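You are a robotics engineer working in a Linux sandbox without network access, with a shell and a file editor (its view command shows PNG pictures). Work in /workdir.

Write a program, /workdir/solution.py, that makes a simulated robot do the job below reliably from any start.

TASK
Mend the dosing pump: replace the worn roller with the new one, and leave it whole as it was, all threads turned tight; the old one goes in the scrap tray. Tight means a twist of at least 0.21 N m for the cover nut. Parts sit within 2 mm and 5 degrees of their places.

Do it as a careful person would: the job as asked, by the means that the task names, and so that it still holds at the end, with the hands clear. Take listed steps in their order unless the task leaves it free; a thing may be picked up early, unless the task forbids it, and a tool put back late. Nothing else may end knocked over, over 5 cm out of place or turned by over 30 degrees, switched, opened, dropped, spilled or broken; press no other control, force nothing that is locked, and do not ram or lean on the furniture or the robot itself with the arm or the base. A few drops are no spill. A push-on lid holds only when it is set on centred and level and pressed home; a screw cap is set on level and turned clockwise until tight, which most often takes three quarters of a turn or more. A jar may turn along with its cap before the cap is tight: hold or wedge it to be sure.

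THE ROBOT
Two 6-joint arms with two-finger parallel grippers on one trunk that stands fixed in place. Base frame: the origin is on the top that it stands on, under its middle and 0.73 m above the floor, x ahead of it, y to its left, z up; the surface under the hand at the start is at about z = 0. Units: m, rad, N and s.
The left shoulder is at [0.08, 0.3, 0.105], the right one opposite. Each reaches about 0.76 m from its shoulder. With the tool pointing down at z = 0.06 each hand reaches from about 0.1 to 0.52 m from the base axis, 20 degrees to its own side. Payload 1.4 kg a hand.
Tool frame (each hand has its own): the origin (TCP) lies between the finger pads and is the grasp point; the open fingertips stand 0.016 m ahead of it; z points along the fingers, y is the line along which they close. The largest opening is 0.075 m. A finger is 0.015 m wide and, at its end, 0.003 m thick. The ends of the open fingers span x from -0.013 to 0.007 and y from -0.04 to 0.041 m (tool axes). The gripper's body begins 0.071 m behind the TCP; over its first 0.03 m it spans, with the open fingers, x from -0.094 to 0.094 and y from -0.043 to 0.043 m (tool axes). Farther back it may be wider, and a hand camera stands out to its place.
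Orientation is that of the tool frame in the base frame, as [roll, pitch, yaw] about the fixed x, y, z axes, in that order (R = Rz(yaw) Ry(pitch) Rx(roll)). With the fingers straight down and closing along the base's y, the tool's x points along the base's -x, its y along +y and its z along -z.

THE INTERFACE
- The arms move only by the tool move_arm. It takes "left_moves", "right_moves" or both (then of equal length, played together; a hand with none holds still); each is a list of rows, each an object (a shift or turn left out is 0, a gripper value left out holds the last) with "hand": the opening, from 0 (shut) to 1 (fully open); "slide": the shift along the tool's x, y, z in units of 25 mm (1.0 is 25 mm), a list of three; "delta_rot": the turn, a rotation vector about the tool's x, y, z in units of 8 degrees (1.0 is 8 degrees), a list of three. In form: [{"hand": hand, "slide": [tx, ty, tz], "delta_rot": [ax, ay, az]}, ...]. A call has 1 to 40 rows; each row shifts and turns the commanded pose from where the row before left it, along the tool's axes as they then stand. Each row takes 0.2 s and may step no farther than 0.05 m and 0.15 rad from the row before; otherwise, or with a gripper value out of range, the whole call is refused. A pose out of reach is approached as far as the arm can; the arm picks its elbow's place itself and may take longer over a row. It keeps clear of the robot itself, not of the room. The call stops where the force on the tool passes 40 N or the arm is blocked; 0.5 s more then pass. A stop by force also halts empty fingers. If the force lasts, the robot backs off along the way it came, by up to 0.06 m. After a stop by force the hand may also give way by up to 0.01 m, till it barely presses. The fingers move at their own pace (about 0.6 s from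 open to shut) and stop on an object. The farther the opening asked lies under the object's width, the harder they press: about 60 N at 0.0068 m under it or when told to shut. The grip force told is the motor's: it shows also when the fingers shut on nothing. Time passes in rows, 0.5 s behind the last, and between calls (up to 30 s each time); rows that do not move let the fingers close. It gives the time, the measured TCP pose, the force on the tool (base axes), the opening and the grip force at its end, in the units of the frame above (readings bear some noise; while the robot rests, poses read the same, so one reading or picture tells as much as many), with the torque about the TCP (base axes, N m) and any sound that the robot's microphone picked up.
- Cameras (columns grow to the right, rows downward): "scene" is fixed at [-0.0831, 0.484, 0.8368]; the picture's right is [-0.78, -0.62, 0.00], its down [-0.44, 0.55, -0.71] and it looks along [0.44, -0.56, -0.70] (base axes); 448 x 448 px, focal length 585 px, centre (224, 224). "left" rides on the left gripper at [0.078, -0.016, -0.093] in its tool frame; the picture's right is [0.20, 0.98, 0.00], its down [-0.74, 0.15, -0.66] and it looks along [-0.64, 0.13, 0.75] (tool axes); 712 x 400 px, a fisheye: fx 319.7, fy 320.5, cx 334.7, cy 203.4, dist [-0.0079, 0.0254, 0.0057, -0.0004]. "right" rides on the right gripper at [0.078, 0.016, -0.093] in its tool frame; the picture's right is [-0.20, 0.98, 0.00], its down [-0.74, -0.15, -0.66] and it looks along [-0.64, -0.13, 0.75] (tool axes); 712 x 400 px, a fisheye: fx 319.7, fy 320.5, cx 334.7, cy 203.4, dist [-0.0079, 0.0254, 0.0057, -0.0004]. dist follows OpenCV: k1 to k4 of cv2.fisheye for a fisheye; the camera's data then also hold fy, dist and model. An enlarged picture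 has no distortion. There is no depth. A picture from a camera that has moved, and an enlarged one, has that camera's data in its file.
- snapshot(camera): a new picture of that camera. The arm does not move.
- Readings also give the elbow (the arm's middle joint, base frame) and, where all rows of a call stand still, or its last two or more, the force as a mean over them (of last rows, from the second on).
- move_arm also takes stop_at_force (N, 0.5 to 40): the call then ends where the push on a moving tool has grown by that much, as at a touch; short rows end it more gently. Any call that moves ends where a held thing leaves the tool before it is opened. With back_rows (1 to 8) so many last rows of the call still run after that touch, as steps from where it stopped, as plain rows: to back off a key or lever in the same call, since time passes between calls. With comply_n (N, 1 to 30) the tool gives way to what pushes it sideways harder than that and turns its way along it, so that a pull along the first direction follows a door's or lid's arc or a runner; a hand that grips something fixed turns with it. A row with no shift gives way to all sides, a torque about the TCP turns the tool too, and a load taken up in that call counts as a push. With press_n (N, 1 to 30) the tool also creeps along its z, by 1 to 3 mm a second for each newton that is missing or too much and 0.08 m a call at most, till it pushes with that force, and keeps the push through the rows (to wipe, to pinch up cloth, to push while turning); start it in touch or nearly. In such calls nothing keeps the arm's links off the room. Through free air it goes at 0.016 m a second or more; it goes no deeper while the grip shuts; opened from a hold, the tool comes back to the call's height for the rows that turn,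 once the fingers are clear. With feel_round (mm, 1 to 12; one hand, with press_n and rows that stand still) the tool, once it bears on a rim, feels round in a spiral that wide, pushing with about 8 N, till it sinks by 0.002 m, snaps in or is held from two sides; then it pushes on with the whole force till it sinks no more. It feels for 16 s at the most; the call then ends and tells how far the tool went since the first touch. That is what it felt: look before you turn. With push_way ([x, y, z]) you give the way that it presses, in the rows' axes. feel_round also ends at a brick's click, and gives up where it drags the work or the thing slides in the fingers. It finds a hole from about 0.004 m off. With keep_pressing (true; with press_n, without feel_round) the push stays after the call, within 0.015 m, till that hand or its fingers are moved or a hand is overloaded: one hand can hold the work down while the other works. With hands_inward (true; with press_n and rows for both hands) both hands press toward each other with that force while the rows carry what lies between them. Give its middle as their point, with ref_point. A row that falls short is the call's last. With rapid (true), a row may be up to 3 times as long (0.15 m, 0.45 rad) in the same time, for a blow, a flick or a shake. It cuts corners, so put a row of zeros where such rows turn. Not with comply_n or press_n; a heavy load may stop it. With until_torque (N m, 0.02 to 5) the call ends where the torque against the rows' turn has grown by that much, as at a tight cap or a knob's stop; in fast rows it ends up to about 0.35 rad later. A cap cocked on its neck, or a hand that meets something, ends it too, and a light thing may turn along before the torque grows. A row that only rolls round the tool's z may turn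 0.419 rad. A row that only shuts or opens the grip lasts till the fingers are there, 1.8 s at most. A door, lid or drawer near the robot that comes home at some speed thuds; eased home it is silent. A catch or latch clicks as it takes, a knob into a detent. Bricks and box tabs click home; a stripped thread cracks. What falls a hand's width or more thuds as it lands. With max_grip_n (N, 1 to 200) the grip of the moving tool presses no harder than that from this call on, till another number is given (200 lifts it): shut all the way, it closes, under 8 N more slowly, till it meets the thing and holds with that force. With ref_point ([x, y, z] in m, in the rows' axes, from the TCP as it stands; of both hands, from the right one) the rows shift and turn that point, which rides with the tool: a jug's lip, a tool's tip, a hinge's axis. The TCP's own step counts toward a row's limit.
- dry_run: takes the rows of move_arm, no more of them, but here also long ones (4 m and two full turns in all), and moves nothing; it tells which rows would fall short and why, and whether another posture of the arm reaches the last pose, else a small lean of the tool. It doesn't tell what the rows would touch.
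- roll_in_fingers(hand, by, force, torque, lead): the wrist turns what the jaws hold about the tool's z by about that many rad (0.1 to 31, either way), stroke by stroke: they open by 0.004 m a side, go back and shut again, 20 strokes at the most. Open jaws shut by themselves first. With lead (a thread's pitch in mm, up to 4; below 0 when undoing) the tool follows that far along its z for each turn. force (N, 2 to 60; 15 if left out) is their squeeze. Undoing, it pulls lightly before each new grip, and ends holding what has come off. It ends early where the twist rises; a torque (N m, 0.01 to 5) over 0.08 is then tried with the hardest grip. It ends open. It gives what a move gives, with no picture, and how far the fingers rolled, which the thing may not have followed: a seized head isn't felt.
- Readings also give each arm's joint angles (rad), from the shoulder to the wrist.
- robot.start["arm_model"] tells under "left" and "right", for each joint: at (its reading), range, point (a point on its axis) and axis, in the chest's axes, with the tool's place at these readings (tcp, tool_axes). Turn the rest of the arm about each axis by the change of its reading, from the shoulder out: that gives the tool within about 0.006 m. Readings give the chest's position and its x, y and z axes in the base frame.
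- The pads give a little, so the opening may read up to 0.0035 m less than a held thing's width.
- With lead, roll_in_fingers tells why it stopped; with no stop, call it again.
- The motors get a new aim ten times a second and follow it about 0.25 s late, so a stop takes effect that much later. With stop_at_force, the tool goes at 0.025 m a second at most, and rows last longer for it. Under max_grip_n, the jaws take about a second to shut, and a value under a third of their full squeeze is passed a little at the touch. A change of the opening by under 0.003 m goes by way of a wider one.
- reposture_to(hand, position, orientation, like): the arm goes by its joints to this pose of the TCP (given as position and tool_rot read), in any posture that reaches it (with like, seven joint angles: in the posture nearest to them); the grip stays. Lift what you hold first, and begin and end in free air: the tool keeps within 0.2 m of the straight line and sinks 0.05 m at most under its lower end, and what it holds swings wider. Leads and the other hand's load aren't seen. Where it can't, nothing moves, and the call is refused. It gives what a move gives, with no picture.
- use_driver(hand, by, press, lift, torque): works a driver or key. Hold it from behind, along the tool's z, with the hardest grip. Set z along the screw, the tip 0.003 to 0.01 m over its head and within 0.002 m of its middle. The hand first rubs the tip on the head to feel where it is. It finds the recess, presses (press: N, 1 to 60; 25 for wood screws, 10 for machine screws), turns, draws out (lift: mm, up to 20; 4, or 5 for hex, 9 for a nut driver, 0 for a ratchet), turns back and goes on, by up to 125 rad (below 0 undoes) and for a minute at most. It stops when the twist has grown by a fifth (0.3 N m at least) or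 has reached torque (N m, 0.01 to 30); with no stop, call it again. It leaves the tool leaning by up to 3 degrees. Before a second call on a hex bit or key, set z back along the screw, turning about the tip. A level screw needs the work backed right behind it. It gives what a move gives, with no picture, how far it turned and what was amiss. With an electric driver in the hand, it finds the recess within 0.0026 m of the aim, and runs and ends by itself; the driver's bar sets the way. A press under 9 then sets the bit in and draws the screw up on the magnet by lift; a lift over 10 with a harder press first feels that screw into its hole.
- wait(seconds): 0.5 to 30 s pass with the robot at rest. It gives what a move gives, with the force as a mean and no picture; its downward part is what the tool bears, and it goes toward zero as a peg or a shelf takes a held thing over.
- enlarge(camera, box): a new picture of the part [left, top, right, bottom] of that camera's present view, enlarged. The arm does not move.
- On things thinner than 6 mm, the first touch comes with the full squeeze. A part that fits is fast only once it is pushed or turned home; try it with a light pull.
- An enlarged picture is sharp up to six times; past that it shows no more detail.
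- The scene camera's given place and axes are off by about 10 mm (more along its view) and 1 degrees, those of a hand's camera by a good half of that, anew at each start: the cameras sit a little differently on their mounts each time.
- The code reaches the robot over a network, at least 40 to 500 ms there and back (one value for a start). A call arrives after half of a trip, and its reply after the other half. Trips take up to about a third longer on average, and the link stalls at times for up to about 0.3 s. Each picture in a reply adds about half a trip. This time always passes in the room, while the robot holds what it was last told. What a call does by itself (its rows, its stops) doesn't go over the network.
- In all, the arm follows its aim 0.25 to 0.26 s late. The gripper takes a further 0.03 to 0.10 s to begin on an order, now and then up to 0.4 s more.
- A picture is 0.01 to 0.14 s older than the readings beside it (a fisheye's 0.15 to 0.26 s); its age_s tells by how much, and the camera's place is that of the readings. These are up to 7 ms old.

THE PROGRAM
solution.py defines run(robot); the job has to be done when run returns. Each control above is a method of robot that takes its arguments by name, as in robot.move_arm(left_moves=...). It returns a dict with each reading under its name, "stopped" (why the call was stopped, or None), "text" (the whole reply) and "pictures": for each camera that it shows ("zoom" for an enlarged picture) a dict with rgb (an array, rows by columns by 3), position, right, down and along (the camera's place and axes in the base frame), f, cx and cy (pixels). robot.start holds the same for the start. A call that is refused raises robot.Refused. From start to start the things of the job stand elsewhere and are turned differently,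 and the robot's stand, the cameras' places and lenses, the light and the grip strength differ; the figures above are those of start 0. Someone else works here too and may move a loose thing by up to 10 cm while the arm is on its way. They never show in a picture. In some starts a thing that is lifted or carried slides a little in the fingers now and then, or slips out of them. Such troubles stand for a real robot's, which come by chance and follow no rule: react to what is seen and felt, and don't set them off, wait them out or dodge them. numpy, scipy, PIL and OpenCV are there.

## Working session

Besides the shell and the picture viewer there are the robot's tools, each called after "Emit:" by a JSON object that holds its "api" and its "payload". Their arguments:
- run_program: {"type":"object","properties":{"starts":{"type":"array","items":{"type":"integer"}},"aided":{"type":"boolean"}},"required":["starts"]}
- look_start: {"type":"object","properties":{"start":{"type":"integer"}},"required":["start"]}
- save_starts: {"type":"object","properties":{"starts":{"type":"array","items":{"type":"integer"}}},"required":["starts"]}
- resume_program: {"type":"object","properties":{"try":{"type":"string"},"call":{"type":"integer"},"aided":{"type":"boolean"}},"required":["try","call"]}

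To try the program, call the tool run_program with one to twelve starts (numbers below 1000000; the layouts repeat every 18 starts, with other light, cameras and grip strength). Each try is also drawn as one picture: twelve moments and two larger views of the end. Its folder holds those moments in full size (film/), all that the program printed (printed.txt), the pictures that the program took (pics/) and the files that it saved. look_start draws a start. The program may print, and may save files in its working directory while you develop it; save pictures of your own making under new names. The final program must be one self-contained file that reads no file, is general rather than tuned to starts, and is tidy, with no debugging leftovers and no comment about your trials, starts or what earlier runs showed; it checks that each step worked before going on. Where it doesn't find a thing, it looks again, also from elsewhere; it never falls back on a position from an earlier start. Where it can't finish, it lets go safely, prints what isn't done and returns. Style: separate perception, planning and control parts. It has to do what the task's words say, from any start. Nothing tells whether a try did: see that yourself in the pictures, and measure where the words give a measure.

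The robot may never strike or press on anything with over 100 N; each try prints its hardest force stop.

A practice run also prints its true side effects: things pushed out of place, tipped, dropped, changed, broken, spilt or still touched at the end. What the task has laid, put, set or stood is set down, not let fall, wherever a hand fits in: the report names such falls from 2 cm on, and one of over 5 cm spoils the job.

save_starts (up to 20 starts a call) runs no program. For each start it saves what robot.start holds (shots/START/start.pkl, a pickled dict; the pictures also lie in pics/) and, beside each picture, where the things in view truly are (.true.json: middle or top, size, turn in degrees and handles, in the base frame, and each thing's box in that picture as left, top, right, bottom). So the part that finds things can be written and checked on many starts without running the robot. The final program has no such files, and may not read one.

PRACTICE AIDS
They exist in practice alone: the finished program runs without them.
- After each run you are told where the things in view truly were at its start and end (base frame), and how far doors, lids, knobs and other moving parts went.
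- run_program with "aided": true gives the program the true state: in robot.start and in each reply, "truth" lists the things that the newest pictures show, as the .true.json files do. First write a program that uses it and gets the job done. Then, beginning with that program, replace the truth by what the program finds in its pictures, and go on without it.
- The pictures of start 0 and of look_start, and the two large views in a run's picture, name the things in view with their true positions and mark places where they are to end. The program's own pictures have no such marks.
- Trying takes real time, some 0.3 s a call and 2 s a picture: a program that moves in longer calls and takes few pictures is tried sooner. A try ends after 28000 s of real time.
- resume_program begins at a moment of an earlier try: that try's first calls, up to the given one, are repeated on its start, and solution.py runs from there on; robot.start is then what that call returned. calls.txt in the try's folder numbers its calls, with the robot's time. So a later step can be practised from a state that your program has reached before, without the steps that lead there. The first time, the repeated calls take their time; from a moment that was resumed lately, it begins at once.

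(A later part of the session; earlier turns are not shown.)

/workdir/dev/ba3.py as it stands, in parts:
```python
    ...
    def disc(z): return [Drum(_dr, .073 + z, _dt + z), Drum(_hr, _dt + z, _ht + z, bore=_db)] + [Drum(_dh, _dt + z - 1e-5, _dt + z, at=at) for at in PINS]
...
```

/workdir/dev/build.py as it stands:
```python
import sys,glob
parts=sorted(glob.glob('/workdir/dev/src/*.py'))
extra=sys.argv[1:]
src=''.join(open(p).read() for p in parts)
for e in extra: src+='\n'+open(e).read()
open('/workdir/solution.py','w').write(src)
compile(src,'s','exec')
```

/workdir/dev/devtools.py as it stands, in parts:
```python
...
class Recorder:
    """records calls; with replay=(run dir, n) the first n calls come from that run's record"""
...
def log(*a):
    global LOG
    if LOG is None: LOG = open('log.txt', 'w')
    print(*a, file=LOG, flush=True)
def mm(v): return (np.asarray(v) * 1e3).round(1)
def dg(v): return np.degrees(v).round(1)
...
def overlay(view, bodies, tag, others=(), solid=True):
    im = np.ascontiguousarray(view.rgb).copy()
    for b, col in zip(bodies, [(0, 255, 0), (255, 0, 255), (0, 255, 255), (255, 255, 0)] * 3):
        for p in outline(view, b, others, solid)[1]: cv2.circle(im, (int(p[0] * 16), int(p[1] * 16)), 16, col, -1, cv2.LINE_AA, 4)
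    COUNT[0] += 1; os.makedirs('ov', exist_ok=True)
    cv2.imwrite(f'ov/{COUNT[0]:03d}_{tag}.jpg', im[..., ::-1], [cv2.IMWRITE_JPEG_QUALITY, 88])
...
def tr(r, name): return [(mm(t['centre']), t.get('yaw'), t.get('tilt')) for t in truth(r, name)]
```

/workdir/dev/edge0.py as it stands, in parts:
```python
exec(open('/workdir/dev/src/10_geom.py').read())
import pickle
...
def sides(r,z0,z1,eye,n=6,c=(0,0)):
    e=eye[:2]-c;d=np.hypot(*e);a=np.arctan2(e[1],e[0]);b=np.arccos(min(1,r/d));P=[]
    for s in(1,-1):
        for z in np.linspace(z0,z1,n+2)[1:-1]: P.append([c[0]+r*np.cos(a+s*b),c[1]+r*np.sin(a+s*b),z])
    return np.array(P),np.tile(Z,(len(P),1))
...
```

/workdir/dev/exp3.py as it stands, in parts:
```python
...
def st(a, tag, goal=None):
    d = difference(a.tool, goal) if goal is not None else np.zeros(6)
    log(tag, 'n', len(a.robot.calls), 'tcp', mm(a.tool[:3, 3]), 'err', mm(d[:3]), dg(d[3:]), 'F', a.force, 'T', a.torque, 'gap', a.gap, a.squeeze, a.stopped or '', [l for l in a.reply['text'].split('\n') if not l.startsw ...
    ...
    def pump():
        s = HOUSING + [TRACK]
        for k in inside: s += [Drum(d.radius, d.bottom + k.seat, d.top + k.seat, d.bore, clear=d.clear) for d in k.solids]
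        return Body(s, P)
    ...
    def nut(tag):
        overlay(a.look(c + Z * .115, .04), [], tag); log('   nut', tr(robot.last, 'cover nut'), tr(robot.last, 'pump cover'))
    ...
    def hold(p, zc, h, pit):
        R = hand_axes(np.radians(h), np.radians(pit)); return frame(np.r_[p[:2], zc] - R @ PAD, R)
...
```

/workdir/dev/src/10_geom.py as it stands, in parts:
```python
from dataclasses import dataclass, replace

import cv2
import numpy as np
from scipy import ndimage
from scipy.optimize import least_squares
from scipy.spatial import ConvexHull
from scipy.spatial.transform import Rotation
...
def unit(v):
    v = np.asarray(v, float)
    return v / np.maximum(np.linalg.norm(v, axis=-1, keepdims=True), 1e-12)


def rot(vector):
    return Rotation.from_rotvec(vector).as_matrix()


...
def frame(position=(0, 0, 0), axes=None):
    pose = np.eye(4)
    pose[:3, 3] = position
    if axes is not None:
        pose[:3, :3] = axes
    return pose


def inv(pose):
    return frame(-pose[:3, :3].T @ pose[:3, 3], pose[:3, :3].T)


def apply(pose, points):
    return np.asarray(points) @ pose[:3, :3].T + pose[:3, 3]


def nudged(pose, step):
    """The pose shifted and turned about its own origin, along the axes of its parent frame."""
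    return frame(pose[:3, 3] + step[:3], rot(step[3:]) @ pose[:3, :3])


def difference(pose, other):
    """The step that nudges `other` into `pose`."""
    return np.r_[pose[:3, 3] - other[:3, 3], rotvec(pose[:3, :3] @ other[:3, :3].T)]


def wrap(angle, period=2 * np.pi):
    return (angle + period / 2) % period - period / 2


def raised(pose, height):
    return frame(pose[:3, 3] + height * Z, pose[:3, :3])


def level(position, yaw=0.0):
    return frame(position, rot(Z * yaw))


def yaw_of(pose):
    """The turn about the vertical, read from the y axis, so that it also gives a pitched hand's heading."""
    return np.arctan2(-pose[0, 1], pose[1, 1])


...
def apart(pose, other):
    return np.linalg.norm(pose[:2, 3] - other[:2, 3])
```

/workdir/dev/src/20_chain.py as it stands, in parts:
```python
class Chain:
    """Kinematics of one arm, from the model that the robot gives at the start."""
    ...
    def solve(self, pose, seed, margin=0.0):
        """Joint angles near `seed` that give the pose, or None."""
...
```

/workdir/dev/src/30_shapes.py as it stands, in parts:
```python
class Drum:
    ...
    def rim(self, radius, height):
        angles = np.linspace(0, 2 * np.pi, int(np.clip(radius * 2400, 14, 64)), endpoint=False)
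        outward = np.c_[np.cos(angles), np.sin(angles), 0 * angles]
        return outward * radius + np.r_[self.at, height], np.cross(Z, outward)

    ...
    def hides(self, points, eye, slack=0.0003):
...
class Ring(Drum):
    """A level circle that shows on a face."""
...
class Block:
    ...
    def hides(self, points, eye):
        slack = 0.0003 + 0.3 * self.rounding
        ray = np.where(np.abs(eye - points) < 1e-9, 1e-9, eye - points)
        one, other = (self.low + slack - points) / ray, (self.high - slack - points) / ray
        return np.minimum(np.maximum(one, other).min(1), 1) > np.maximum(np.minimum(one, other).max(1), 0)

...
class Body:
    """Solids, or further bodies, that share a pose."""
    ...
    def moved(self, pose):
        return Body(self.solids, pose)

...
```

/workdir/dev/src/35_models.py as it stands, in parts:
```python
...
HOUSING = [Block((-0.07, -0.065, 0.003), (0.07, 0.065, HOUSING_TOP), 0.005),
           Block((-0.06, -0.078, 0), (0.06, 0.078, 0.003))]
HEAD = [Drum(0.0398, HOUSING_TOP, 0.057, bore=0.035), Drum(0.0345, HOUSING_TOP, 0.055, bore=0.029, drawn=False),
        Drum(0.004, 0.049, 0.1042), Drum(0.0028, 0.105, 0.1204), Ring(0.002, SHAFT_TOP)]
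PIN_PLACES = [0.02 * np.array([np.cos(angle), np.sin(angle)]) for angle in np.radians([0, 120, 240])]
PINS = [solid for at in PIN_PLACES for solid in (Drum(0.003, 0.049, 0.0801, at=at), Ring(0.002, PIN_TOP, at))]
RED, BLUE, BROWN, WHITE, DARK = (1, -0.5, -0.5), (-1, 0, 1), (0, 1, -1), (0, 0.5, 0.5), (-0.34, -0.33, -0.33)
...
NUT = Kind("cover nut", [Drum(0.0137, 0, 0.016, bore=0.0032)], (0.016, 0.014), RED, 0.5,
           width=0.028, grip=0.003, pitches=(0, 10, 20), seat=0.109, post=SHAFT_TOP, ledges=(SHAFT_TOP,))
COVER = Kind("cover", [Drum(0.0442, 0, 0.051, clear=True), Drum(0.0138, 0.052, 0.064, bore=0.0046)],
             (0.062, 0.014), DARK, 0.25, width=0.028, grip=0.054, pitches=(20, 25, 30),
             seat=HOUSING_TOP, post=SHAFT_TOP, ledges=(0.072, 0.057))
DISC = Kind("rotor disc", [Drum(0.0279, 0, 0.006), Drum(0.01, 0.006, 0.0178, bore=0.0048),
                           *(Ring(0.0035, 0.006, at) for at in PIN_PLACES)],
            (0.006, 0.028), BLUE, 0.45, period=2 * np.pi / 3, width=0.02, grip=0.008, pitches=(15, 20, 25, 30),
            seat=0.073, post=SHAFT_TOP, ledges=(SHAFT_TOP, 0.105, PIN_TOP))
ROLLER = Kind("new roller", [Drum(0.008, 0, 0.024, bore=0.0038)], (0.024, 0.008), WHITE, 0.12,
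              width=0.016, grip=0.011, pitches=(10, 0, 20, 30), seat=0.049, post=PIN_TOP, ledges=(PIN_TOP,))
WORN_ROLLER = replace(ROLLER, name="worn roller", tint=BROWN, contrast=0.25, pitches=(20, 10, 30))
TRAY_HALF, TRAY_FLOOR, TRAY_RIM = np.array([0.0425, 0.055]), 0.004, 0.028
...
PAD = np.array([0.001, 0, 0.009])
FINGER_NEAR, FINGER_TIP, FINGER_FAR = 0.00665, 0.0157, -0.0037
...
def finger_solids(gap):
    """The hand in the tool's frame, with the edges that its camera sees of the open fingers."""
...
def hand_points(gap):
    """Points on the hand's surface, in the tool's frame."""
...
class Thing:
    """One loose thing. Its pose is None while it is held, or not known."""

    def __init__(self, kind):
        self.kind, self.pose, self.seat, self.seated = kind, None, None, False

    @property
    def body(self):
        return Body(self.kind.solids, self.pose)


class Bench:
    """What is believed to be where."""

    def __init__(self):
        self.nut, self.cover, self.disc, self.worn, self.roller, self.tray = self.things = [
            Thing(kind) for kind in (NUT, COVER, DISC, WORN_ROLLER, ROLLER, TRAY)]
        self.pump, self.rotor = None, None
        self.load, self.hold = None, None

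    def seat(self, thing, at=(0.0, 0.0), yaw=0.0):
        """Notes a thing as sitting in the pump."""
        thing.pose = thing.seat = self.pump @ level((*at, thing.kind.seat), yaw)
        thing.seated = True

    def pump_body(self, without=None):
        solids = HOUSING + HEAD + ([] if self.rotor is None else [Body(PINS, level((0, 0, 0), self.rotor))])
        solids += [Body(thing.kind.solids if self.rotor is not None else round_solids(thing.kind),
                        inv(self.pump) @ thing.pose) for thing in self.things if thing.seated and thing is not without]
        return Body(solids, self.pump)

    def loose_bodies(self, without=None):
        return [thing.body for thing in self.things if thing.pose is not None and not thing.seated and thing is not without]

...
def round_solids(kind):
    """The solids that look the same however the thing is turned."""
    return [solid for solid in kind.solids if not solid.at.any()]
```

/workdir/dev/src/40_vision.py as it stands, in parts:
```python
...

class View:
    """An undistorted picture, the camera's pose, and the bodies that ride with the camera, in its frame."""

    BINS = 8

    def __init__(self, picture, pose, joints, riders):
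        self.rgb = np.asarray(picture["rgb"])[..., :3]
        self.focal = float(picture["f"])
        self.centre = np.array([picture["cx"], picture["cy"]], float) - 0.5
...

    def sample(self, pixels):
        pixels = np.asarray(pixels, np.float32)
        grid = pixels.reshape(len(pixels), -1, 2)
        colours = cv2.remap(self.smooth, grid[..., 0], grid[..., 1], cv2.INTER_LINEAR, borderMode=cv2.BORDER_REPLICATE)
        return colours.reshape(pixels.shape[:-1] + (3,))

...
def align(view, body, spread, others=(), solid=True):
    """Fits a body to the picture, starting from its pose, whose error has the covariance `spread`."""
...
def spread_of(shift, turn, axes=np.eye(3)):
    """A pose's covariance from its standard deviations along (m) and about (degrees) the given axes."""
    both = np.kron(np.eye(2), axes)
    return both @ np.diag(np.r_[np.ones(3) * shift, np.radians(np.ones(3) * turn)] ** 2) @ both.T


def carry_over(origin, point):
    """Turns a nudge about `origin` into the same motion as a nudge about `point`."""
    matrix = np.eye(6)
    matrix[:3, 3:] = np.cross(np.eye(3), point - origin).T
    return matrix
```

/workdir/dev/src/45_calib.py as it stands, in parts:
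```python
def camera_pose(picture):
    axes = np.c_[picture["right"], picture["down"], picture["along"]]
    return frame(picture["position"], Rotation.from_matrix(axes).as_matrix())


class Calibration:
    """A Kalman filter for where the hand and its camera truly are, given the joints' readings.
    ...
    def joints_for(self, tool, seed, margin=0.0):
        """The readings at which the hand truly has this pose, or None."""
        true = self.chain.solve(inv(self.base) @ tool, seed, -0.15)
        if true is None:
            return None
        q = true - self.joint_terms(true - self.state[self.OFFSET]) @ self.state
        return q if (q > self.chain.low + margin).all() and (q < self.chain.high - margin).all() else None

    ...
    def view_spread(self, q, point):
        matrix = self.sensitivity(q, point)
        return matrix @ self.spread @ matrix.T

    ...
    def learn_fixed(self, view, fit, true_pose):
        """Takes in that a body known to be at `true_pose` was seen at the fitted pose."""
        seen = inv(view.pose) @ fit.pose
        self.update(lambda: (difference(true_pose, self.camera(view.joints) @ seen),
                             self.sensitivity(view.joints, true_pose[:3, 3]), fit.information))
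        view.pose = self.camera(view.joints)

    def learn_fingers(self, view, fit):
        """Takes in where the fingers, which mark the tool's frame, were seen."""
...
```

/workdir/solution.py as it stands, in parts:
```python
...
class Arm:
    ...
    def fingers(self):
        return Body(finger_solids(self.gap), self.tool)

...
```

```bash
cd /workdir; python3 - <<'EOF'
p='/workdir/dev/src/40_vision.py'
s=open(p).read()
a=s.index('class View:'); b=s.index('    def sample(self, pixels):')
s=s[:a]+'''class Camera:
    """A pinhole camera at some pose, and the bodies that ride with it, in its frame."""

    def __init__(self, pose, focal, centre, size, riders):
        self.pose, self.focal, self.centre, self.size, self.riders = pose, focal, centre, size, riders

    @property
    def eye(self):
        return self.pose[:3, 3]

    def depth(self, points):
        return (np.asarray(points) - self.eye) @ self.pose[:3, 2]

    def project(self, points):
        local = apply(inv(self.pose), points)
        return self.centre + self.focal * local[..., :2] / np.maximum(local[..., 2:], 1e-3)

    def shows(self, points, bodies=()):
        pixels = self.project(points)
        seen = (self.depth(points) > 0.02) & (pixels > 3).all(1) & (pixels < self.size - 4).all(1)
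        for body in [*(Body([rider], self.pose) for rider in self.riders), *bodies]:
            seen[seen] &= ~body.hides(points[seen], self.eye)
        return seen


class View(Camera):
    """An undistorted picture, taken by the hand's camera at these joint angles."""

    BINS = 8

    def __init__(self, picture, pose, joints, riders):
        self.rgb = np.asarray(picture["rgb"])[..., :3]
        super().__init__(pose, float(picture["f"]), np.array([picture["cx"], picture["cy"]]) - 0.5,
                         np.array(self.rgb.shape[1::-1]), riders)
        self.joints, self._gaps = joints, None
        self.smooth = cv2.GaussianBlur(self.rgb.astype(np.float32), (0, 0), 1.0)

'''+s[b:]
open(p,'w').write(s)
p='/workdir/dev/src/35_models.py'
s=open(p).read()
s=s.replace('''    """One loose thing. Its pose is None while it is held, or not known."""''','''    """One loose thing. Its pose is None while it is not known."""''')
s=s.replace("self.kind, self.pose, self.seat, self.seated = kind, None, None, False","self.kind, self.pose, self.seat, self.seated, self.last_place = kind, None, None, False, None")
s=s.replace('''        return Body(self.kind.solids, self.pose)

''','''        return Body(self.kind.solids, self.pose)

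    def forget(self):
        self.last_place, self.pose, self.seated = self.pose[:3, 3], None, False

''',1)
open(p,'w').write(s)
EOF
cat > dev/src/50_detect.py <<'EOF'


GRID_STEP = 0.002
TABLE = np.stack(np.broadcast_arrays(*np.ogrid[0.08:0.52:GRID_STEP, -0.44:0.26:GRID_STEP], 0.0), -1)


def patches(view, kind, floor, bodies=()):
    """Where a patch of the kind's colour and size shows, if the thing stands on this floor; the strongest first."""
    points, size = TABLE + Z * (floor + kind.patch[0]), round(kind.patch[1] / GRID_STEP)
    tone = view.tone(points, kind.tint)
    ground = ndimage.grey_opening(tone, 3 * size + 1)
    response = ndimage.uniform_filter(tone - ground, size + size // 2)
    peaks = (response == ndimage.maximum_filter(response, 2 * size + 1)) & (response > kind.contrast)
    found = points[peaks][np.argsort(-response[peaks])]
    return found[view.shows(found, bodies)]


def best_fit(fits, least=0.55):
    """The best of the fits, if it is good enough."""
    return max((fit for fit in fits if fit and fit.score >= least), key=lambda fit: fit.score, default=None)


def levelled(pose):
    return level(pose[:3, 3], yaw_of(pose))


class Eyes:
    """Turns the hand camera's pictures into beliefs about the bench and the arm."""

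    def __init__(self, arm, bench):
        self.arm, self.bench, self.calibration = arm, bench, arm.calibration

    def look(self, point=None, radius=0.1):
        view = self.arm.picture(point, radius)
        self.place_load(view)
        return view

    def tool_in(self, view):
        return view.pose @ inv(self.calibration.mount)

    def place_load(self, view):
        if self.bench.load:
            self.bench.load.pose = self.tool_in(view) @ self.bench.hold

    def see_fingers(self):
        """Learns how the camera sits on the hand."""
        calibration = self.calibration
        view = self.look(apply(self.arm.tool, [0, 0, -0.005]), 0.055)
        view.riders, fingers = [], Body(finger_solids(self.arm.gap), self.arm.tool)
        matrix = np.kron(np.eye(2), fingers.pose[:3, :3]) @ carry_over(calibration.mount[:3, 3], np.zeros(3))
        spread = matrix @ calibration.spread[calibration.MOUNT, calibration.MOUNT] @ matrix.T
        fit = best_fit([align(view, fingers, spread, solid=False)], 0.7)
        if fit:
            calibration.learn_fingers(view, fit)
        return bool(fit)

    def find_pump(self, view):
        """Looks for the closed pump under a red nut. The housing tells it from a drawing."""
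        bench = self.bench
        head = HEAD + [Body(round_solids(kind), frame(Z * kind.seat)) for kind in (DISC, COVER, NUT)]
        for top in patches(view, NUT, NUT.seat)[:4]:
            ray, foot = unit(top - view.eye), top * [1, 1, 0]
            spread = spread_of(0.004, (2.5, 2.5, 0))
            spread[:3, :3] += np.outer(ray, ray) * 0.018 ** 2
            shift = carry_over(top, foot)
            rough = best_fit([align(view, Body(head, frame(foot)), shift @ spread @ shift.T)], 0.45)
            if rough is None:
                continue
            shift = carry_over(apply(rough.pose, 0.08 * Z), rough.pose[:3, 3])
            spread = shift @ spread_of(0.002, (1.5, 1.5, 6)) @ shift.T
            fit = best_fit(align(view, Body(HOUSING + head, rough.pose @ level((0, 0, 0), yaw)), spread)
                           for yaw in np.radians(np.arange(-75, 91, 15)))
            if fit and fit.count > 150:
                bench.pump = level(fit.pose[:3, 3] * [1, 1, 0], yaw_of(fit.pose))
                for thing in (bench.disc, bench.cover, bench.nut):
                    bench.seat(thing)
                self.calibration.learn_fixed(view, fit, bench.pump)
                return True
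        return False

    def see_pump(self, view, without=None):
        """Corrects the arm's calibration, and the view's pose, by the pump."""
        bench = self.bench
        spread = self.calibration.view_spread(view.joints, bench.pump[:3, 3])
        fit = best_fit([align(view, bench.pump_body(without), spread, bench.loose_bodies())], 0.5)
        if fit is None or fit.count < 60:
            return False
        self.calibration.learn_fixed(view, fit, bench.pump)
        self.place_load(view)
        return True

    def see_rotor(self, view):
        """Finds how the rotor stands, by the ends of its pins in the disc."""
        bench = self.bench
        rotor = PINS + [Body(DISC.solids, frame(Z * DISC.seat))]
        spread = spread_of(0.0005, (0.2, 0.2, 6))
        fit = best_fit(align(view, Body(rotor, bench.pump @ level((0, 0, 0), yaw)), spread, [Body(HEAD, bench.pump)])
                       for yaw in np.radians(np.arange(0, 120, 15)))
        if fit:
            bench.rotor = yaw_of(inv(bench.pump) @ fit.pose)
            bench.seat(bench.disc, yaw=bench.rotor)
        return bool(fit)

    def see_rollers(self, view):
        """Tells the brown, worn roller from the two sound ones."""
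        bench = self.bench
        places = [rot(Z * bench.rotor)[:2, :2] @ at for at in PIN_PLACES]
        tones = []
        for at in places:
            top = apply(bench.pump, Ring(0.006, 0, at).rim(0.006, ROLLER.seat + ROLLER.height)[0])
            top = top[view.shows(top, [Body(HEAD, bench.pump), Body(PINS, bench.pump @ level((0, 0, 0), bench.rotor))])]
            if len(top) < 4:
                return False
            tones.append(np.median(view.tone(top, BROWN)))
        *sound, worn = np.argsort(tones)
        if tones[worn] - tones[sound[-1]] < WORN_ROLLER.contrast:
            return False
        bench.sound_rollers = [Body(ROLLER.solids, frame((*places[k], ROLLER.seat))) for k in sound]
        bench.seat(bench.worn, places[worn])
        bench.roller.seat = bench.worn.seat
        return True

    def fit_thing(self, view, thing, pose, shift, turn, lift=0.0005):
        spread = self.calibration.view_spread(view.joints, pose[:3, 3]) + spread_of((shift, shift, lift), (0.3, 0.3, turn))
        fit = align(view, Body(thing.kind.solids, pose), spread, self.bench.bodies(thing))
        return fit if fit and fit.count >= 20 else None

    def find(self, view, thing):
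        """Looks for a thing anywhere on the table in this view."""
        kind, bench = thing.kind, self.bench
        yaws = np.arange(0, kind.period or 0.1, np.pi / 9)
        for patch in patches(view, kind, 0.0, bench.bodies(thing))[:4]:
            fit = best_fit(self.fit_thing(view, thing, level(patch * [1, 1, 0], yaw), 0.3 * kind.patch[1], 7 * bool(kind.period))
                           for yaw in yaws)
            if fit:
                thing.pose, thing.seated = levelled(fit.pose), False
                return True
        return False

    def see_again(self, thing):
        """Measures a thing from close by, where it is believed to stand; forgets it if it has gone."""
        kind = thing.kind
        if thing.seated:
            return self.see_seated(thing) is not None
        view = self.look(apply(thing.pose, Z * kind.patch[0]), 0.045 + kind.patch[1])
        fit = best_fit([self.fit_thing(view, thing, thing.pose, 0.003, 4 * bool(kind.period))])
        if fit:
            thing.pose = levelled(fit.pose)
        else:
            thing.forget()
        return bool(fit)

    def see_seated(self, thing):
        """How far a part on its post stands above its seat, or None if it is not seen there."""
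        view = self.look(apply(self.bench.pump, 0.075 * Z), 0.075)
        if not self.see_pump(view, thing):
            return None
        fit = best_fit([self.fit_thing(view, thing, thing.pose, 0.0005, 1.5 * bool(thing.kind.period), 0.003)], 0.45)
        return fit and fit.pose[2, 3] - thing.seat[2, 3]

    def see_load(self, view):
        """Measures how the fingers hold their load: they centre it, but it can slide and swing between them."""
        bench, tool = self.bench, self.tool_in(view)
        load = bench.load
        shift = carry_over(apply(tool, PAD), load.pose[:3, 3])
        spread = shift @ spread_of((0.003, 0.0004, 0.003), (0.8, 4, 0.8), tool[:3, :3]) @ shift.T
        spread += spread_of(0, (0, 0, 4 * bool(load.kind.period)), load.pose[:3, :3])
        fit = best_fit([align(view, load.body, spread, bench.bodies(load))], 0.45)
        if fit:
            load.pose, bench.hold = fit.pose, inv(tool) @ fit.pose
        return bool(fit)
EOF
cat > dev/src/60_plan.py <<'EOF'


# ======================================================================================
# Planning
# ======================================================================================

FINGER_SLACK = 0.005


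def hand_axes(heading, pitch):
    """The fingers point down and, by the pitch, along the heading; the camera is behind them."""
    return rot(Z * heading) @ rot(-Y * pitch) @ np.diag([-1.0, 1, -1])


def grasp_pose(kind, foot, heading, pitch):
    """The tool's pose for gripping a thing that stands at `foot`."""
    axes = hand_axes(heading, pitch)
    tips = (np.array([(FINGER_NEAR, 0, FINGER_TIP), (FINGER_FAR, 0, FINGER_TIP)]) - PAD) @ axes[2]
    return frame(foot + Z * (kind.grip - tips.min()) - axes @ PAD, axes)


def placing_pose(hold, foot, heading):
    """The tool's pose that makes its load stand upright at `foot`."""
    up = hold[:3, 2]
    side = unit(Y - up * up[1])
    axes = rot(Z * heading) @ np.array([np.cross(side, up), side, up])
    return frame(foot - axes @ hold[:3, 3], axes)


def surface_points(kind):
    return np.vstack([solid.rim(solid.radius, height)[0] for solid in round_solids(kind)
                      for height in np.linspace(solid.bottom, solid.top, 4)])


class Planner:
    """Chooses poses and routes that the arm reaches and that keep the hand and its load off the things."""

    MARGIN = 0.012

    def __init__(self, arm, bench):
        self.arm, self.bench, self.calibration = arm, bench, arm.calibration

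    @property
    def shoulder(self):
        return apply(self.calibration.base, self.arm.chain.points[0]) * [1, 1, 0]

    def azimuth(self, point):
        away = point - self.shoulder
        return np.arctan2(away[1], away[0])

    def joints(self, tool):
        seed, azimuth = self.arm.chain.home.copy(), self.azimuth(tool[:3, 3])
        seed[[0, 5]] = azimuth, wrap(azimuth - yaw_of(tool))
        return self.calibration.joints_for(tool, seed, 0.02)

    def cloud(self, opening):
        """Points on the hand and its load, in the tool's frame."""
        load = self.bench.load
        return np.vstack([hand_points(opening)] + ([apply(self.bench.hold, surface_points(load.kind))] if load else []))

    @staticmethod
    def room(tools, cloud, bodies):
        """For each pose of the tool, the least distance from the cloud to the bodies."""
        points = np.array([apply(tool, cloud) for tool in tools])
        low, distance = points[..., 2] < 0.16, np.ones(points.shape[:2])
        if bodies:
            distance[low] = Body(bodies).distance(points[low])
        return distance.min(1)

    def above(self, tool, height, cloud):
        """Joint angles that lift the cloud's lowest point to this height, leaning the hand outward if need be."""
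        across = rot(Z * self.azimuth(tool[:3, 3])) @ -Y
        for lean in np.radians([0, 10, 20, 30]):
            pose = frame(tool[:3, 3], rot(across * lean) @ tool[:3, :3])
            joints = self.joints(raised(pose, max(0.0, height - apply(pose, cloud)[:, 2].min())))
            if joints is not None:
                return joints
        return None

    def between(self, stops):
        """Joint angles, one for each row, from stop to stop."""
        path = []
        for here, there in zip(stops, stops[1:]):
            length = np.linalg.norm(self.arm.chain.tool(there)[:3, 3] - self.arm.chain.tool(here)[:3, 3])
            count = int(max(length / 0.025, np.abs(there - here).max() / 0.11)) + 1
            if count > 1 or length > 0.002 or there is stops[-1]:
                path += [*np.linspace(here, there, count + 1)[1:], there]
        return path

    def route(self, goal, opening):
        """The lowest way to the goal that keeps clear of the things, or None."""
        start, end = self.arm.tool, self.joints(goal)
        if end is None:
            return None
        cloud, bodies = self.cloud(max(opening, self.arm.gap)), self.bench.bodies(self.bench.load)
        ends = self.room([start, goal], cloud, bodies)
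        for height in [0.0] * bool(apart(start, goal) < 0.03) + [0.045, 0.075, 0.105, 0.14, 0.165]:
            stops = [self.above(start, height, cloud), self.above(goal, height, cloud)]
            if any(stop is None for stop in stops):
                continue
            path = self.between([self.arm.q, *stops, end])
            tools = [self.calibration.tool(q) for q in path]
            gone = np.array([[np.linalg.norm((tool - pose)[:3, 3]) for pose in (start, goal)] for tool in tools])
            need = np.minimum((ends - 0.003 + 0.1 * gone).min(1), self.MARGIN)
            if (self.room(tools, cloud, bodies) >= need).all():
                return path
        return None

    def choose(self, options, opening, hover=0.0, target=None):
        """The cheapest of the (cost, pose) options, counting a tight fit as a cost, and the way to `hover` above it."""
        options = [(cost, pose) for cost, pose in options if self.joints(pose) is not None]
        cloud, bodies = hand_points(opening), self.bench.bodies(target)
        rooms = [self.room([raised(pose, hover * k) for k in (0, 0.3, 0.6, 1)], cloud, bodies).min() for _, pose in options]
        costs = [cost + 1000 * max(0.0, 0.008 - room) for (cost, _), room in zip(options, rooms)]
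        for k in np.argsort(costs):
            pose = options[k][1]
            if rooms[k] < 0.001 or apply(pose, cloud)[:, 2].min() < 0.001:
                continue
            path = self.route(raised(pose, hover), opening)
            if path and self.arm.reaches(path + [self.joints(raised(pose, -0.005 * bool(hover)))]):
                return pose, path
        return None, None

    def headings(self, point, best=None, period=0.0):
        """Headings for the hand at a point, with their costs. With a period, only those that repeat the best one."""
        azimuth = self.azimuth(point)
        best = azimuth if best is None else best
        turns = wrap(np.arange(0, 2 * np.pi - 1e-6, period or np.pi / 12))
        return [(3 * abs(turn) + 2 * abs(wrap(best + turn - azimuth)), best + turn) for turn in turns
                if abs(wrap(best + turn - azimuth)) < 2.0]

    def grasp(self, thing, heading=None):
        """A pose for gripping the thing, the height from which to come down on it, and the way there."""
        kind, foot = thing.kind, thing.pose[:3, 3]
        top = max(kind.post if thing.seated else 0.0, foot[2] + kind.height)
        hover = max(top + 0.008 - foot[2] - kind.grip, 0.0 if thing.seated else 0.035)
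        if kind.period:
            # In line with a hole, the fingers stand between the pins that come up through the disc.
            azimuth = self.azimuth(foot)
            headings = self.headings(foot, azimuth + wrap(yaw_of(thing.pose) - azimuth, np.pi / 3), np.pi / 3)
        else:
            headings = self.headings(foot) if heading is None else [(0, heading)]
        options = [(cost + 2 * rank, grasp_pose(kind, foot, heading, np.radians(pitch)))
                   for rank, pitch in enumerate(kind.pitches) for cost, heading in headings]
        return (hover, *self.choose(options, kind.width + 2 * FINGER_SLACK, hover, thing))

    def placing(self, places, hover, headings):
        """A pose that stands the load at one of the (cost, foot) places, and the way to `hover` above it."""
        load = self.bench.load
        options = [(cost + extra, placing_pose(self.bench.hold, foot, heading))
                   for cost, foot in places for extra, heading in headings(foot)]
        return self.choose(options, load.kind.width + 2 * FINGER_SLACK, hover, load)

    def heading_for(self, yaw):
        """The heading at which the load has this turn."""
        return yaw - yaw_of(placing_pose(self.bench.hold, np.zeros(3), 0.0) @ self.bench.hold)

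    def parking_places(self, clutter):
        """Clear places for the load on the table, handy for the arm and away from the other things."""
        kind, points = self.bench.load.kind, TABLE[::5, ::5].reshape(-1, 3)
        reach = np.linalg.norm(points - self.shoulder, axis=1)
        bodies = Body(self.bench.bodies(self.bench.load))
        gap = np.min([bodies.distance(points + Z * height) for height in (0.002, 0.015)], axis=0) - kind.radius
        clear = clutter[::5, ::5].ravel() - kind.radius
        costs = (20 * np.linalg.norm(points - self.bench.pump[:3, 3], axis=1) + 150 * np.maximum(0.06 - gap, 0)
                 + 150 * np.maximum(0.04 - clear, 0) + 150 * np.maximum(np.abs(reach - 0.3) - 0.05, 0))
        costs[(gap < 0.015) | (clear < 0.008)] = np.inf
        places = []
        for k in np.argsort(costs):
            if len(places) == 5 or costs[k] == np.inf:
                break
            if all(np.linalg.norm(points[k] - other) > 0.035 for _, other in places):
                places.append((costs[k], points[k]))
        return places

    def tray_places(self):
        """Places on the tray's floor, the middle first."""
        return [(0.8 * (abs(x) + abs(y)), apply(self.bench.tray.pose, (0.015 * x, 0.025 * y, TRAY_FLOOR)))
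                for x in (-1, 0, 1) for y in (-1, 0, 1)]

    def pump_views(self):
        """Poses that show the pump from different sides."""
        middle = self.bench.pump[:3, 3]
        for turn, pitch, back, height in ((0, 20, 0.1, 0.18), (-55, 20, 0.08, 0.17), (35, 18, 0.08, 0.17), (0, 15, 0.04, 0.16)):
            heading = self.azimuth(middle) + np.radians(turn)
            yield frame(middle + Z * height - back * rot(Z * heading) @ X, hand_axes(heading, np.radians(pitch)))

    def overlooks(self, points, interest):
        """Poses high over the table, each with the cost of not seeing the points of interest from there."""
        options, bodies = [], self.bench.bodies(self.bench.load)
        for reach, azimuth, spin in product((0.2, 0.28, 0.36), np.radians([-10, 15, 40, 65]), np.radians([-70, 0, 70])):
            pose = frame(self.shoulder + rot(Z * azimuth) @ (reach, 0, 0.185),
                         hand_axes(azimuth, np.radians(18)) @ rot(-Z * spin))
            seen = self.arm.camera_at(pose).shows(points, bodies)
            options.append((-100 * interest[seen].sum() / interest.sum(), pose))
        return options
EOF
cat > dev/src/70_arm.py <<'EOF'


# ======================================================================================
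# Control
# ======================================================================================


class Arm:
    """Moves one arm by true poses of its tool, allowing for the joints' friction, and takes its pictures."""

    FRICTION_LAG = np.array([0.004, 0.009, 0.011, 0.009, 0.006, 0.007])
    FULL_OPENING = 0.075

    def __init__(self, robot, side):
        self.robot, self.side = robot, side
        self.chain = Chain(robot.start, side)
        self.lens = robot.start["pictures"][side]
        self.q, self.opening, self.calibration = self.chain.home, self.FULL_OPENING, None
        self.read(robot.start)
        self.calibration = Calibration(self.chain, inv(self.reading) @ camera_pose(self.lens))
        self.forget_command()

    def read(self, reply):
        side, before = self.side, self.q
        self.stopped = reply.get("stopped") or ("out of reach" if "out of reach" in reply["text"] else None)
        self.reading = frame(reply[side + "_position"], Rotation.from_euler("xyz", reply[side + "_tool_rot"]).as_matrix())
        joints = np.array(reply[side + "_joint angles"])[Chain.USED]
        solved = self.chain.solve(self.reading, joints, -0.15)
        self.q = joints if solved is None else (joints + solved) / 2
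        self.gap, self.torque = reply[side + "_finger_gap"], np.array(reply[side + "_wrist_torque"])
        if self.calibration:
            self.calibration.moved(before, self.q)

    def forget_command(self):
        """After a stop, the command lies where the arm is."""
        self.command, self.aim = self.reading, self.q.copy()
        self.way, self.trim = np.zeros(6), np.zeros(6)

    @property
    def tool(self):
        return self.calibration.tool(self.q)

    def rows(self, aims, longest=(0.045, 0.14)):
        """The rows that take the command through these joint angles."""
        rows, command = [], self.command
        for aim in aims:
            step = difference(self.chain.tool(aim), command)
            pieces = int(max(np.linalg.norm(step[:3]) / longest[0], np.linalg.norm(step[3:]) / longest[1])) + 1
            for _ in range(pieces):
                axes = command[:3, :3].T
                rows.append({"hand": self.opening / self.FULL_OPENING,
                             "slide": (axes @ step[:3] / pieces / 0.025).tolist(),
                             "delta_rot": (axes @ step[3:] / pieces / np.radians(8)).tolist()})
                command = nudged(command, step / pieces)
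        return rows

    def reaches(self, path):
        """Asks the robot whether the path keeps clear of its own body."""
        if any(q is None for q in path):
            return False
        rows = self.rows(path[::-(len(path) // 30 + 1)][::-1], (1.0, 1.0))
        return "short" not in self.robot.dry_run(**{self.side + "_moves": rows})["text"]

    def send(self, aims, **options):
        """Commands these joint angles in turn; tells whether the arm got through them unstopped."""
        rows = self.rows(aims)
        self.command, self.aim = self.chain.tool(aims[-1]), aims[-1]
        for first in range(0, len(rows), 40):
            self.read(self.robot.move_arm(**{self.side + "_moves": rows[first:first + 40]}, **options))
            if self.stopped:
                self.forget_command()
                return False
        return True

    def move(self, path, free=True, **options):
        """Goes along joint angles, leading each joint by its friction. In free air it learns what is left over."""
        aims, before = [], self.q
        for q in path:
            self.way = np.clip(self.way + (q - before) / 0.002, -1, 1)
            aims.append(np.clip(q + self.trim + self.way * self.FRICTION_LAG, self.chain.low + 0.002, self.chain.high - 0.002))
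            before = q
        done = self.send(aims + aims[-1:], **options)
        if done and free:
            self.trim = self.trim + 0.4 * np.clip(path[-1] - self.q, -0.03, 0.03)
        return done

    def follow(self, poses, stride=0.02, free=True, **options):
        """Goes along straight lines through the poses; `stride` is the way for one row."""
        path, q, last = [], self.q, self.tool
        for pose in poses:
            step = difference(pose, last)
            count = int(max(np.linalg.norm(step[:3]) / stride, np.linalg.norm(step[3:]) / 0.135)) + 1
            for k in range(1, count + 1):
                q = self.calibration.joints_for(nudged(last, step * k / count), q, 0.005)
                if q is None:
                    self.stopped = "out of reach"
                    return False
                path.append(q)
            last = pose
        return self.move(path, free, **options)

    def settle(self, pose, point=PAD, within=0.001, tries=5):
        """Works the tool onto a pose nearby, till the given point of it is there."""
        for _ in range(tries):
            miss = apply(pose, point) - apply(self.tool, point)
            if np.linalg.norm(miss * [1, 1, 0.5]) < within or not self.follow([pose]):
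                return

    def set_opening(self, opening, **options):
        self.opening = opening
        return self.send([self.aim] * 2, **options)

    def camera_at(self, tool):
        """The middle of the camera's view from a pose of the tool."""
        mount, half = self.calibration.mount, np.full(2, len(self.lens["rgb"]) / 2)
        return Camera(tool @ mount, self.lens["f"], half, 2 * half, [Body(finger_solids(self.gap), inv(mount))])

    def picture(self, point=None, radius=0.1):
        """An enlarged picture round a point, or of the middle of the camera's view."""
        camera = self.camera_at(self.tool)
        rows, columns = np.shape(self.lens["rgb"])[:2]
        middle, half = np.array([self.lens["cx"], rows / 2]), rows / 2
        if point is not None:
            local = apply(inv(camera.pose), point)
            off_axis = np.arctan2(np.hypot(*local[:2]), local[2])
            middle = [self.lens["cx"], self.lens["cy"]] + self.lens["f"] * off_axis * unit(local[:2])
            half = np.clip(self.lens["f"] * np.arctan2(radius, np.linalg.norm(local)), 55, rows / 2)
        middle = np.clip(middle, half, np.array([columns, rows]) - half)
        box = [int(round(v)) for v in (*(middle - half), *(middle + half))]
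        zoom = self.robot.enlarge(camera=self.side, box=box)["pictures"]["zoom"]
        return View(zoom, camera.pose, self.q, camera.riders)
EOF
python3 - <<'EOF'
p='/workdir/dev/src/35_models.py'
s=open(p).read()
s=s.replace("self.pump, self.rotor = None, None","self.pump, self.rotor, self.sound_rollers = None, None, []")
s=s.replace("solids = HOUSING + HEAD + ([] if","solids = HOUSING + HEAD + self.sound_rollers\n        solids += ([] if").replace("solids += ([] if self.rotor is None else [Body(PINS, level((0, 0, 0), self.rotor))])","solids += [] if self.rotor is None else [Body(PINS, level((0, 0, 0), self.rotor))]")
open(p,'w').write(s)
p='/workdir/dev/src/10_geom.py'
s=open(p).read()
s=s.replace("from dataclasses import dataclass, replace\n","from dataclasses import dataclass, replace\nfrom itertools import product\n").replace("from scipy.optimize import least_squares\n","")
open(p,'w').write(s)
EOF
cat > dev/exp4.py <<'EOF'
def run(robot):
    robot = Recorder(robot); a = Arm(robot, 'right'); cal = a.calibration; b = Bench(); e = Eyes(a, b); p = Planner(a, b)
    for goal in ([.25, -.35, .02], [.3, -.2, .1], [.1, -.02, .03], [.7, 0, .1]):
        T = frame(goal, hand_axes(0, .35)); st = difference(T, a.command); R = a.command[:3, :3].T
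        r = robot.dry_run(right_moves=[{'slide': (R @ st[:3] / .025).tolist(), 'delta_rot': (R @ st[3:] / np.radians(8)).tolist()}])
        log(goal, r)
    a.follow([frame(a.tool[:3, 3] + [-.13, 0, .02], hand_axes(0, .25))]); log('fingers', e.see_fingers())
    pts = TABLE[::8, ::8].reshape(-1, 3); w = np.exp(-np.linalg.norm(pts - [.3, -.1, 0], axis=1) / .1)
    o = sorted(p.overlooks(pts + Z * .06, w), key=lambda c: c[0]); log([(round(c), mm(T[:3, 3]), dg(yaw_of(T))) for c, T in o[:5]])
    a.move(p.route(o[0][1], .075)); v = e.look(); overlay(v, [], 'over'); ok = e.find_pump(v); log('pump', ok, b.pump, tr(robot.start, 'cover nut'))
    if not ok: return
    for T in p.pump_views():
        a.move(p.route(T, .075)); v = e.look(); log(e.see_pump(v)); overlay(v, [b.pump_body()], 'cal')
        for t in (b.roller, b.tray):
            log(t.kind.name, e.find(v, t), t.pose is not None and mm(apply(inv(cal.base), t.pose[:3, 3])))
    log(mm(cal.state[16:19]), dg(cal.state[19:22]), tr(robot.start, 'roller'), tr(robot.start, 'scrap tray'))
EOF
python3 dev/build.py dev/devtools.py dev/exp4.py
```

```text
(no output)
```

Emit:
{"api": "run_program", "payload": {"starts": [1,20], "aided": true}}

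```text
start 1: the program ran to its end; ended at 10 s after 8 calls; force stops 0; side effects: none; picture: runs/011_start1/film.png
truly, at the start (base frame, m): roller middle [0.421, -0.074, 0.012], turned -43.0 degrees; roller middle [0.345, -0.077, 0.061], turned -90.0 degrees; roller middle [0.345, -0.043, 0.061], turned -90.0 degrees; rotor disc middle [0.335, -0.06, 0.082], turned -90.0 degrees; pump cover middle [0.335, -0.06, 0.077], turned -90.0 degrees; cover nut middle [0.335, -0.06, 0.117], turned -90.0 degrees; worn roller middle [0.315, -0.06, 0.061], turned -90.0 degrees; scrap top [0.378, 0.1, 0.004], turned -88.0 degrees; waste cup middle [0.465, 0.27, 0.028], turned -90.0 degrees; assay plate middle [0.355, 0.265, 0.009], turned -90.0 degrees; dye vial middle [0.468, 0.34, 0.031], turned -90.0 degrees; plate cover middle [0.365, 0.352, 0.011], turned -90.0 degrees; swing arm middle [0.405, 0.45, 0.12], turned to 0.0 degrees (shut 0.0, open 90.0); plate gripper middle [0.235, 0.335, 0.062], turned 90.0 degrees; scrap tray middle [0.378, 0.1, 0.014], turned -88.0 degrees; pump leaflet middle [0.556, 0.017, 0.133], turned -89.0 degrees
truly, at the end (base frame, m): roller middle [0.421, -0.074, 0.012], turned -43.0 degrees; roller middle [0.345, -0.077, 0.061], turned -90.0 degrees; roller middle [0.345, -0.043, 0.061], turned -90.0 degrees; rotor disc middle [0.335, -0.06, 0.082], turned -90.0 degrees; pump cover middle [0.335, -0.06, 0.077], turned -90.0 degrees; cover nut middle [0.335, -0.06, 0.117], turned -90.0 degrees; worn roller middle [0.315, -0.06, 0.061], turned -90.0 degrees; scrap top [0.378, 0.1, 0.004], turned -88.0 degrees; waste cup middle [0.465, 0.27, 0.028], turned -90.0 degrees; assay plate middle [0.355, 0.265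, 0.009], turned -90.0 degrees; dye vial middle [0.468, 0.34, 0.031], turned -90.0 degrees; plate cover middle [0.365, 0.352, 0.011], turned -90.0 degrees; swing arm middle [0.405, 0.45, 0.12], turned to 0.0 degrees (shut 0.0, open 90.0); plate gripper middle [0.235, 0.335, 0.062], turned 90.0 degrees; scrap tray middle [0.378, 0.1, 0.014], turned -88.0 degrees; pump leaflet middle [0.556, 0.017, 0.133], turned -89.0 degrees
truly, parts that move: swing arm turns from 0 (shut) to 90 (open) degrees: 0 at the start, 0 to 0 on the way, 0 at the end

start 20: the program ran to its end; ended at 33 s after 16 calls; force stops 0; side effects: none; picture: runs/011_start20/film.png
truly, at the start (base frame, m): roller middle [0.333, -0.248, 0.012], turned 76.0 degrees; roller middle [0.295, -0.127, 0.061], turned -90.0 degrees; roller middle [0.295, -0.093, 0.061], turned -90.0 degrees; rotor disc middle [0.285, -0.11, 0.082], turned -90.0 degrees; pump cover middle [0.285, -0.11, 0.077], turned -90.0 degrees; cover nut middle [0.285, -0.11, 0.117], turned -90.0 degrees; worn roller middle [0.265, -0.11, 0.061], turned -90.0 degrees; scrap top [0.286, 0.081, 0.004], turned -124.0 degrees; dye vial middle [0.418, 0.29, 0.031], turned -90.0 degrees; swing arm middle [0.355, 0.4, 0.12], turned to 0.0 degrees (shut 0.0, open 90.0); waste cup middle [0.415, 0.22, 0.028], turned -90.0 degrees; plate cover middle [0.315, 0.302, 0.011], turned -90.0 degrees; assay plate middle [0.305, 0.215, 0.009], turned -90.0 degrees; plate gripper middle [0.185, 0.285, 0.062], turned 90.0 degrees; pump leaflet middle [0.509, -0.088, 0.133], turned -86.0 degrees; scrap tray middle [0.286, 0.081, 0.014], turned -124.0 degrees
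truly, at the end (base frame, m): roller middle [0.333, -0.248, 0.012], turned 76.0 degrees; roller middle [0.295, -0.127, 0.061], turned -90.0 degrees; roller middle [0.295, -0.093, 0.061], turned -90.0 degrees; rotor disc middle [0.285, -0.11, 0.082], turned -90.0 degrees; pump cover middle [0.285, -0.11, 0.077], turned -90.0 degrees; cover nut middle [0.285, -0.11, 0.117], turned -90.0 degrees; worn roller middle [0.265, -0.11, 0.061], turned -90.0 degrees; scrap top [0.286, 0.081, 0.004], turned -124.0 degrees; dye vial middle [0.418, 0.29, 0.031], turned -90.0 degrees; swing arm middle [0.355, 0.4, 0.12], turned to 0.0 degrees (shut 0.0, open 90.0); waste cup middle [0.415, 0.22, 0.028], turned -90.0 degrees; plate cover middle [0.315, 0.302, 0.011], turned -90.0 degrees; assay plate middle [0.305, 0.215, 0.009], turned -90.0 degrees; plate gripper middle [0.185, 0.285, 0.062], turned 90.0 degrees; pump leaflet middle [0.509, -0.088, 0.133], turned -86.0 degrees; scrap tray middle [0.286, 0.081, 0.014], turned -124.0 degrees
truly, parts that move: swing arm turns from 0 (shut) to 90 (open) degrees: 0 at the start, 0 to 0 on the way, 0 at the end
```

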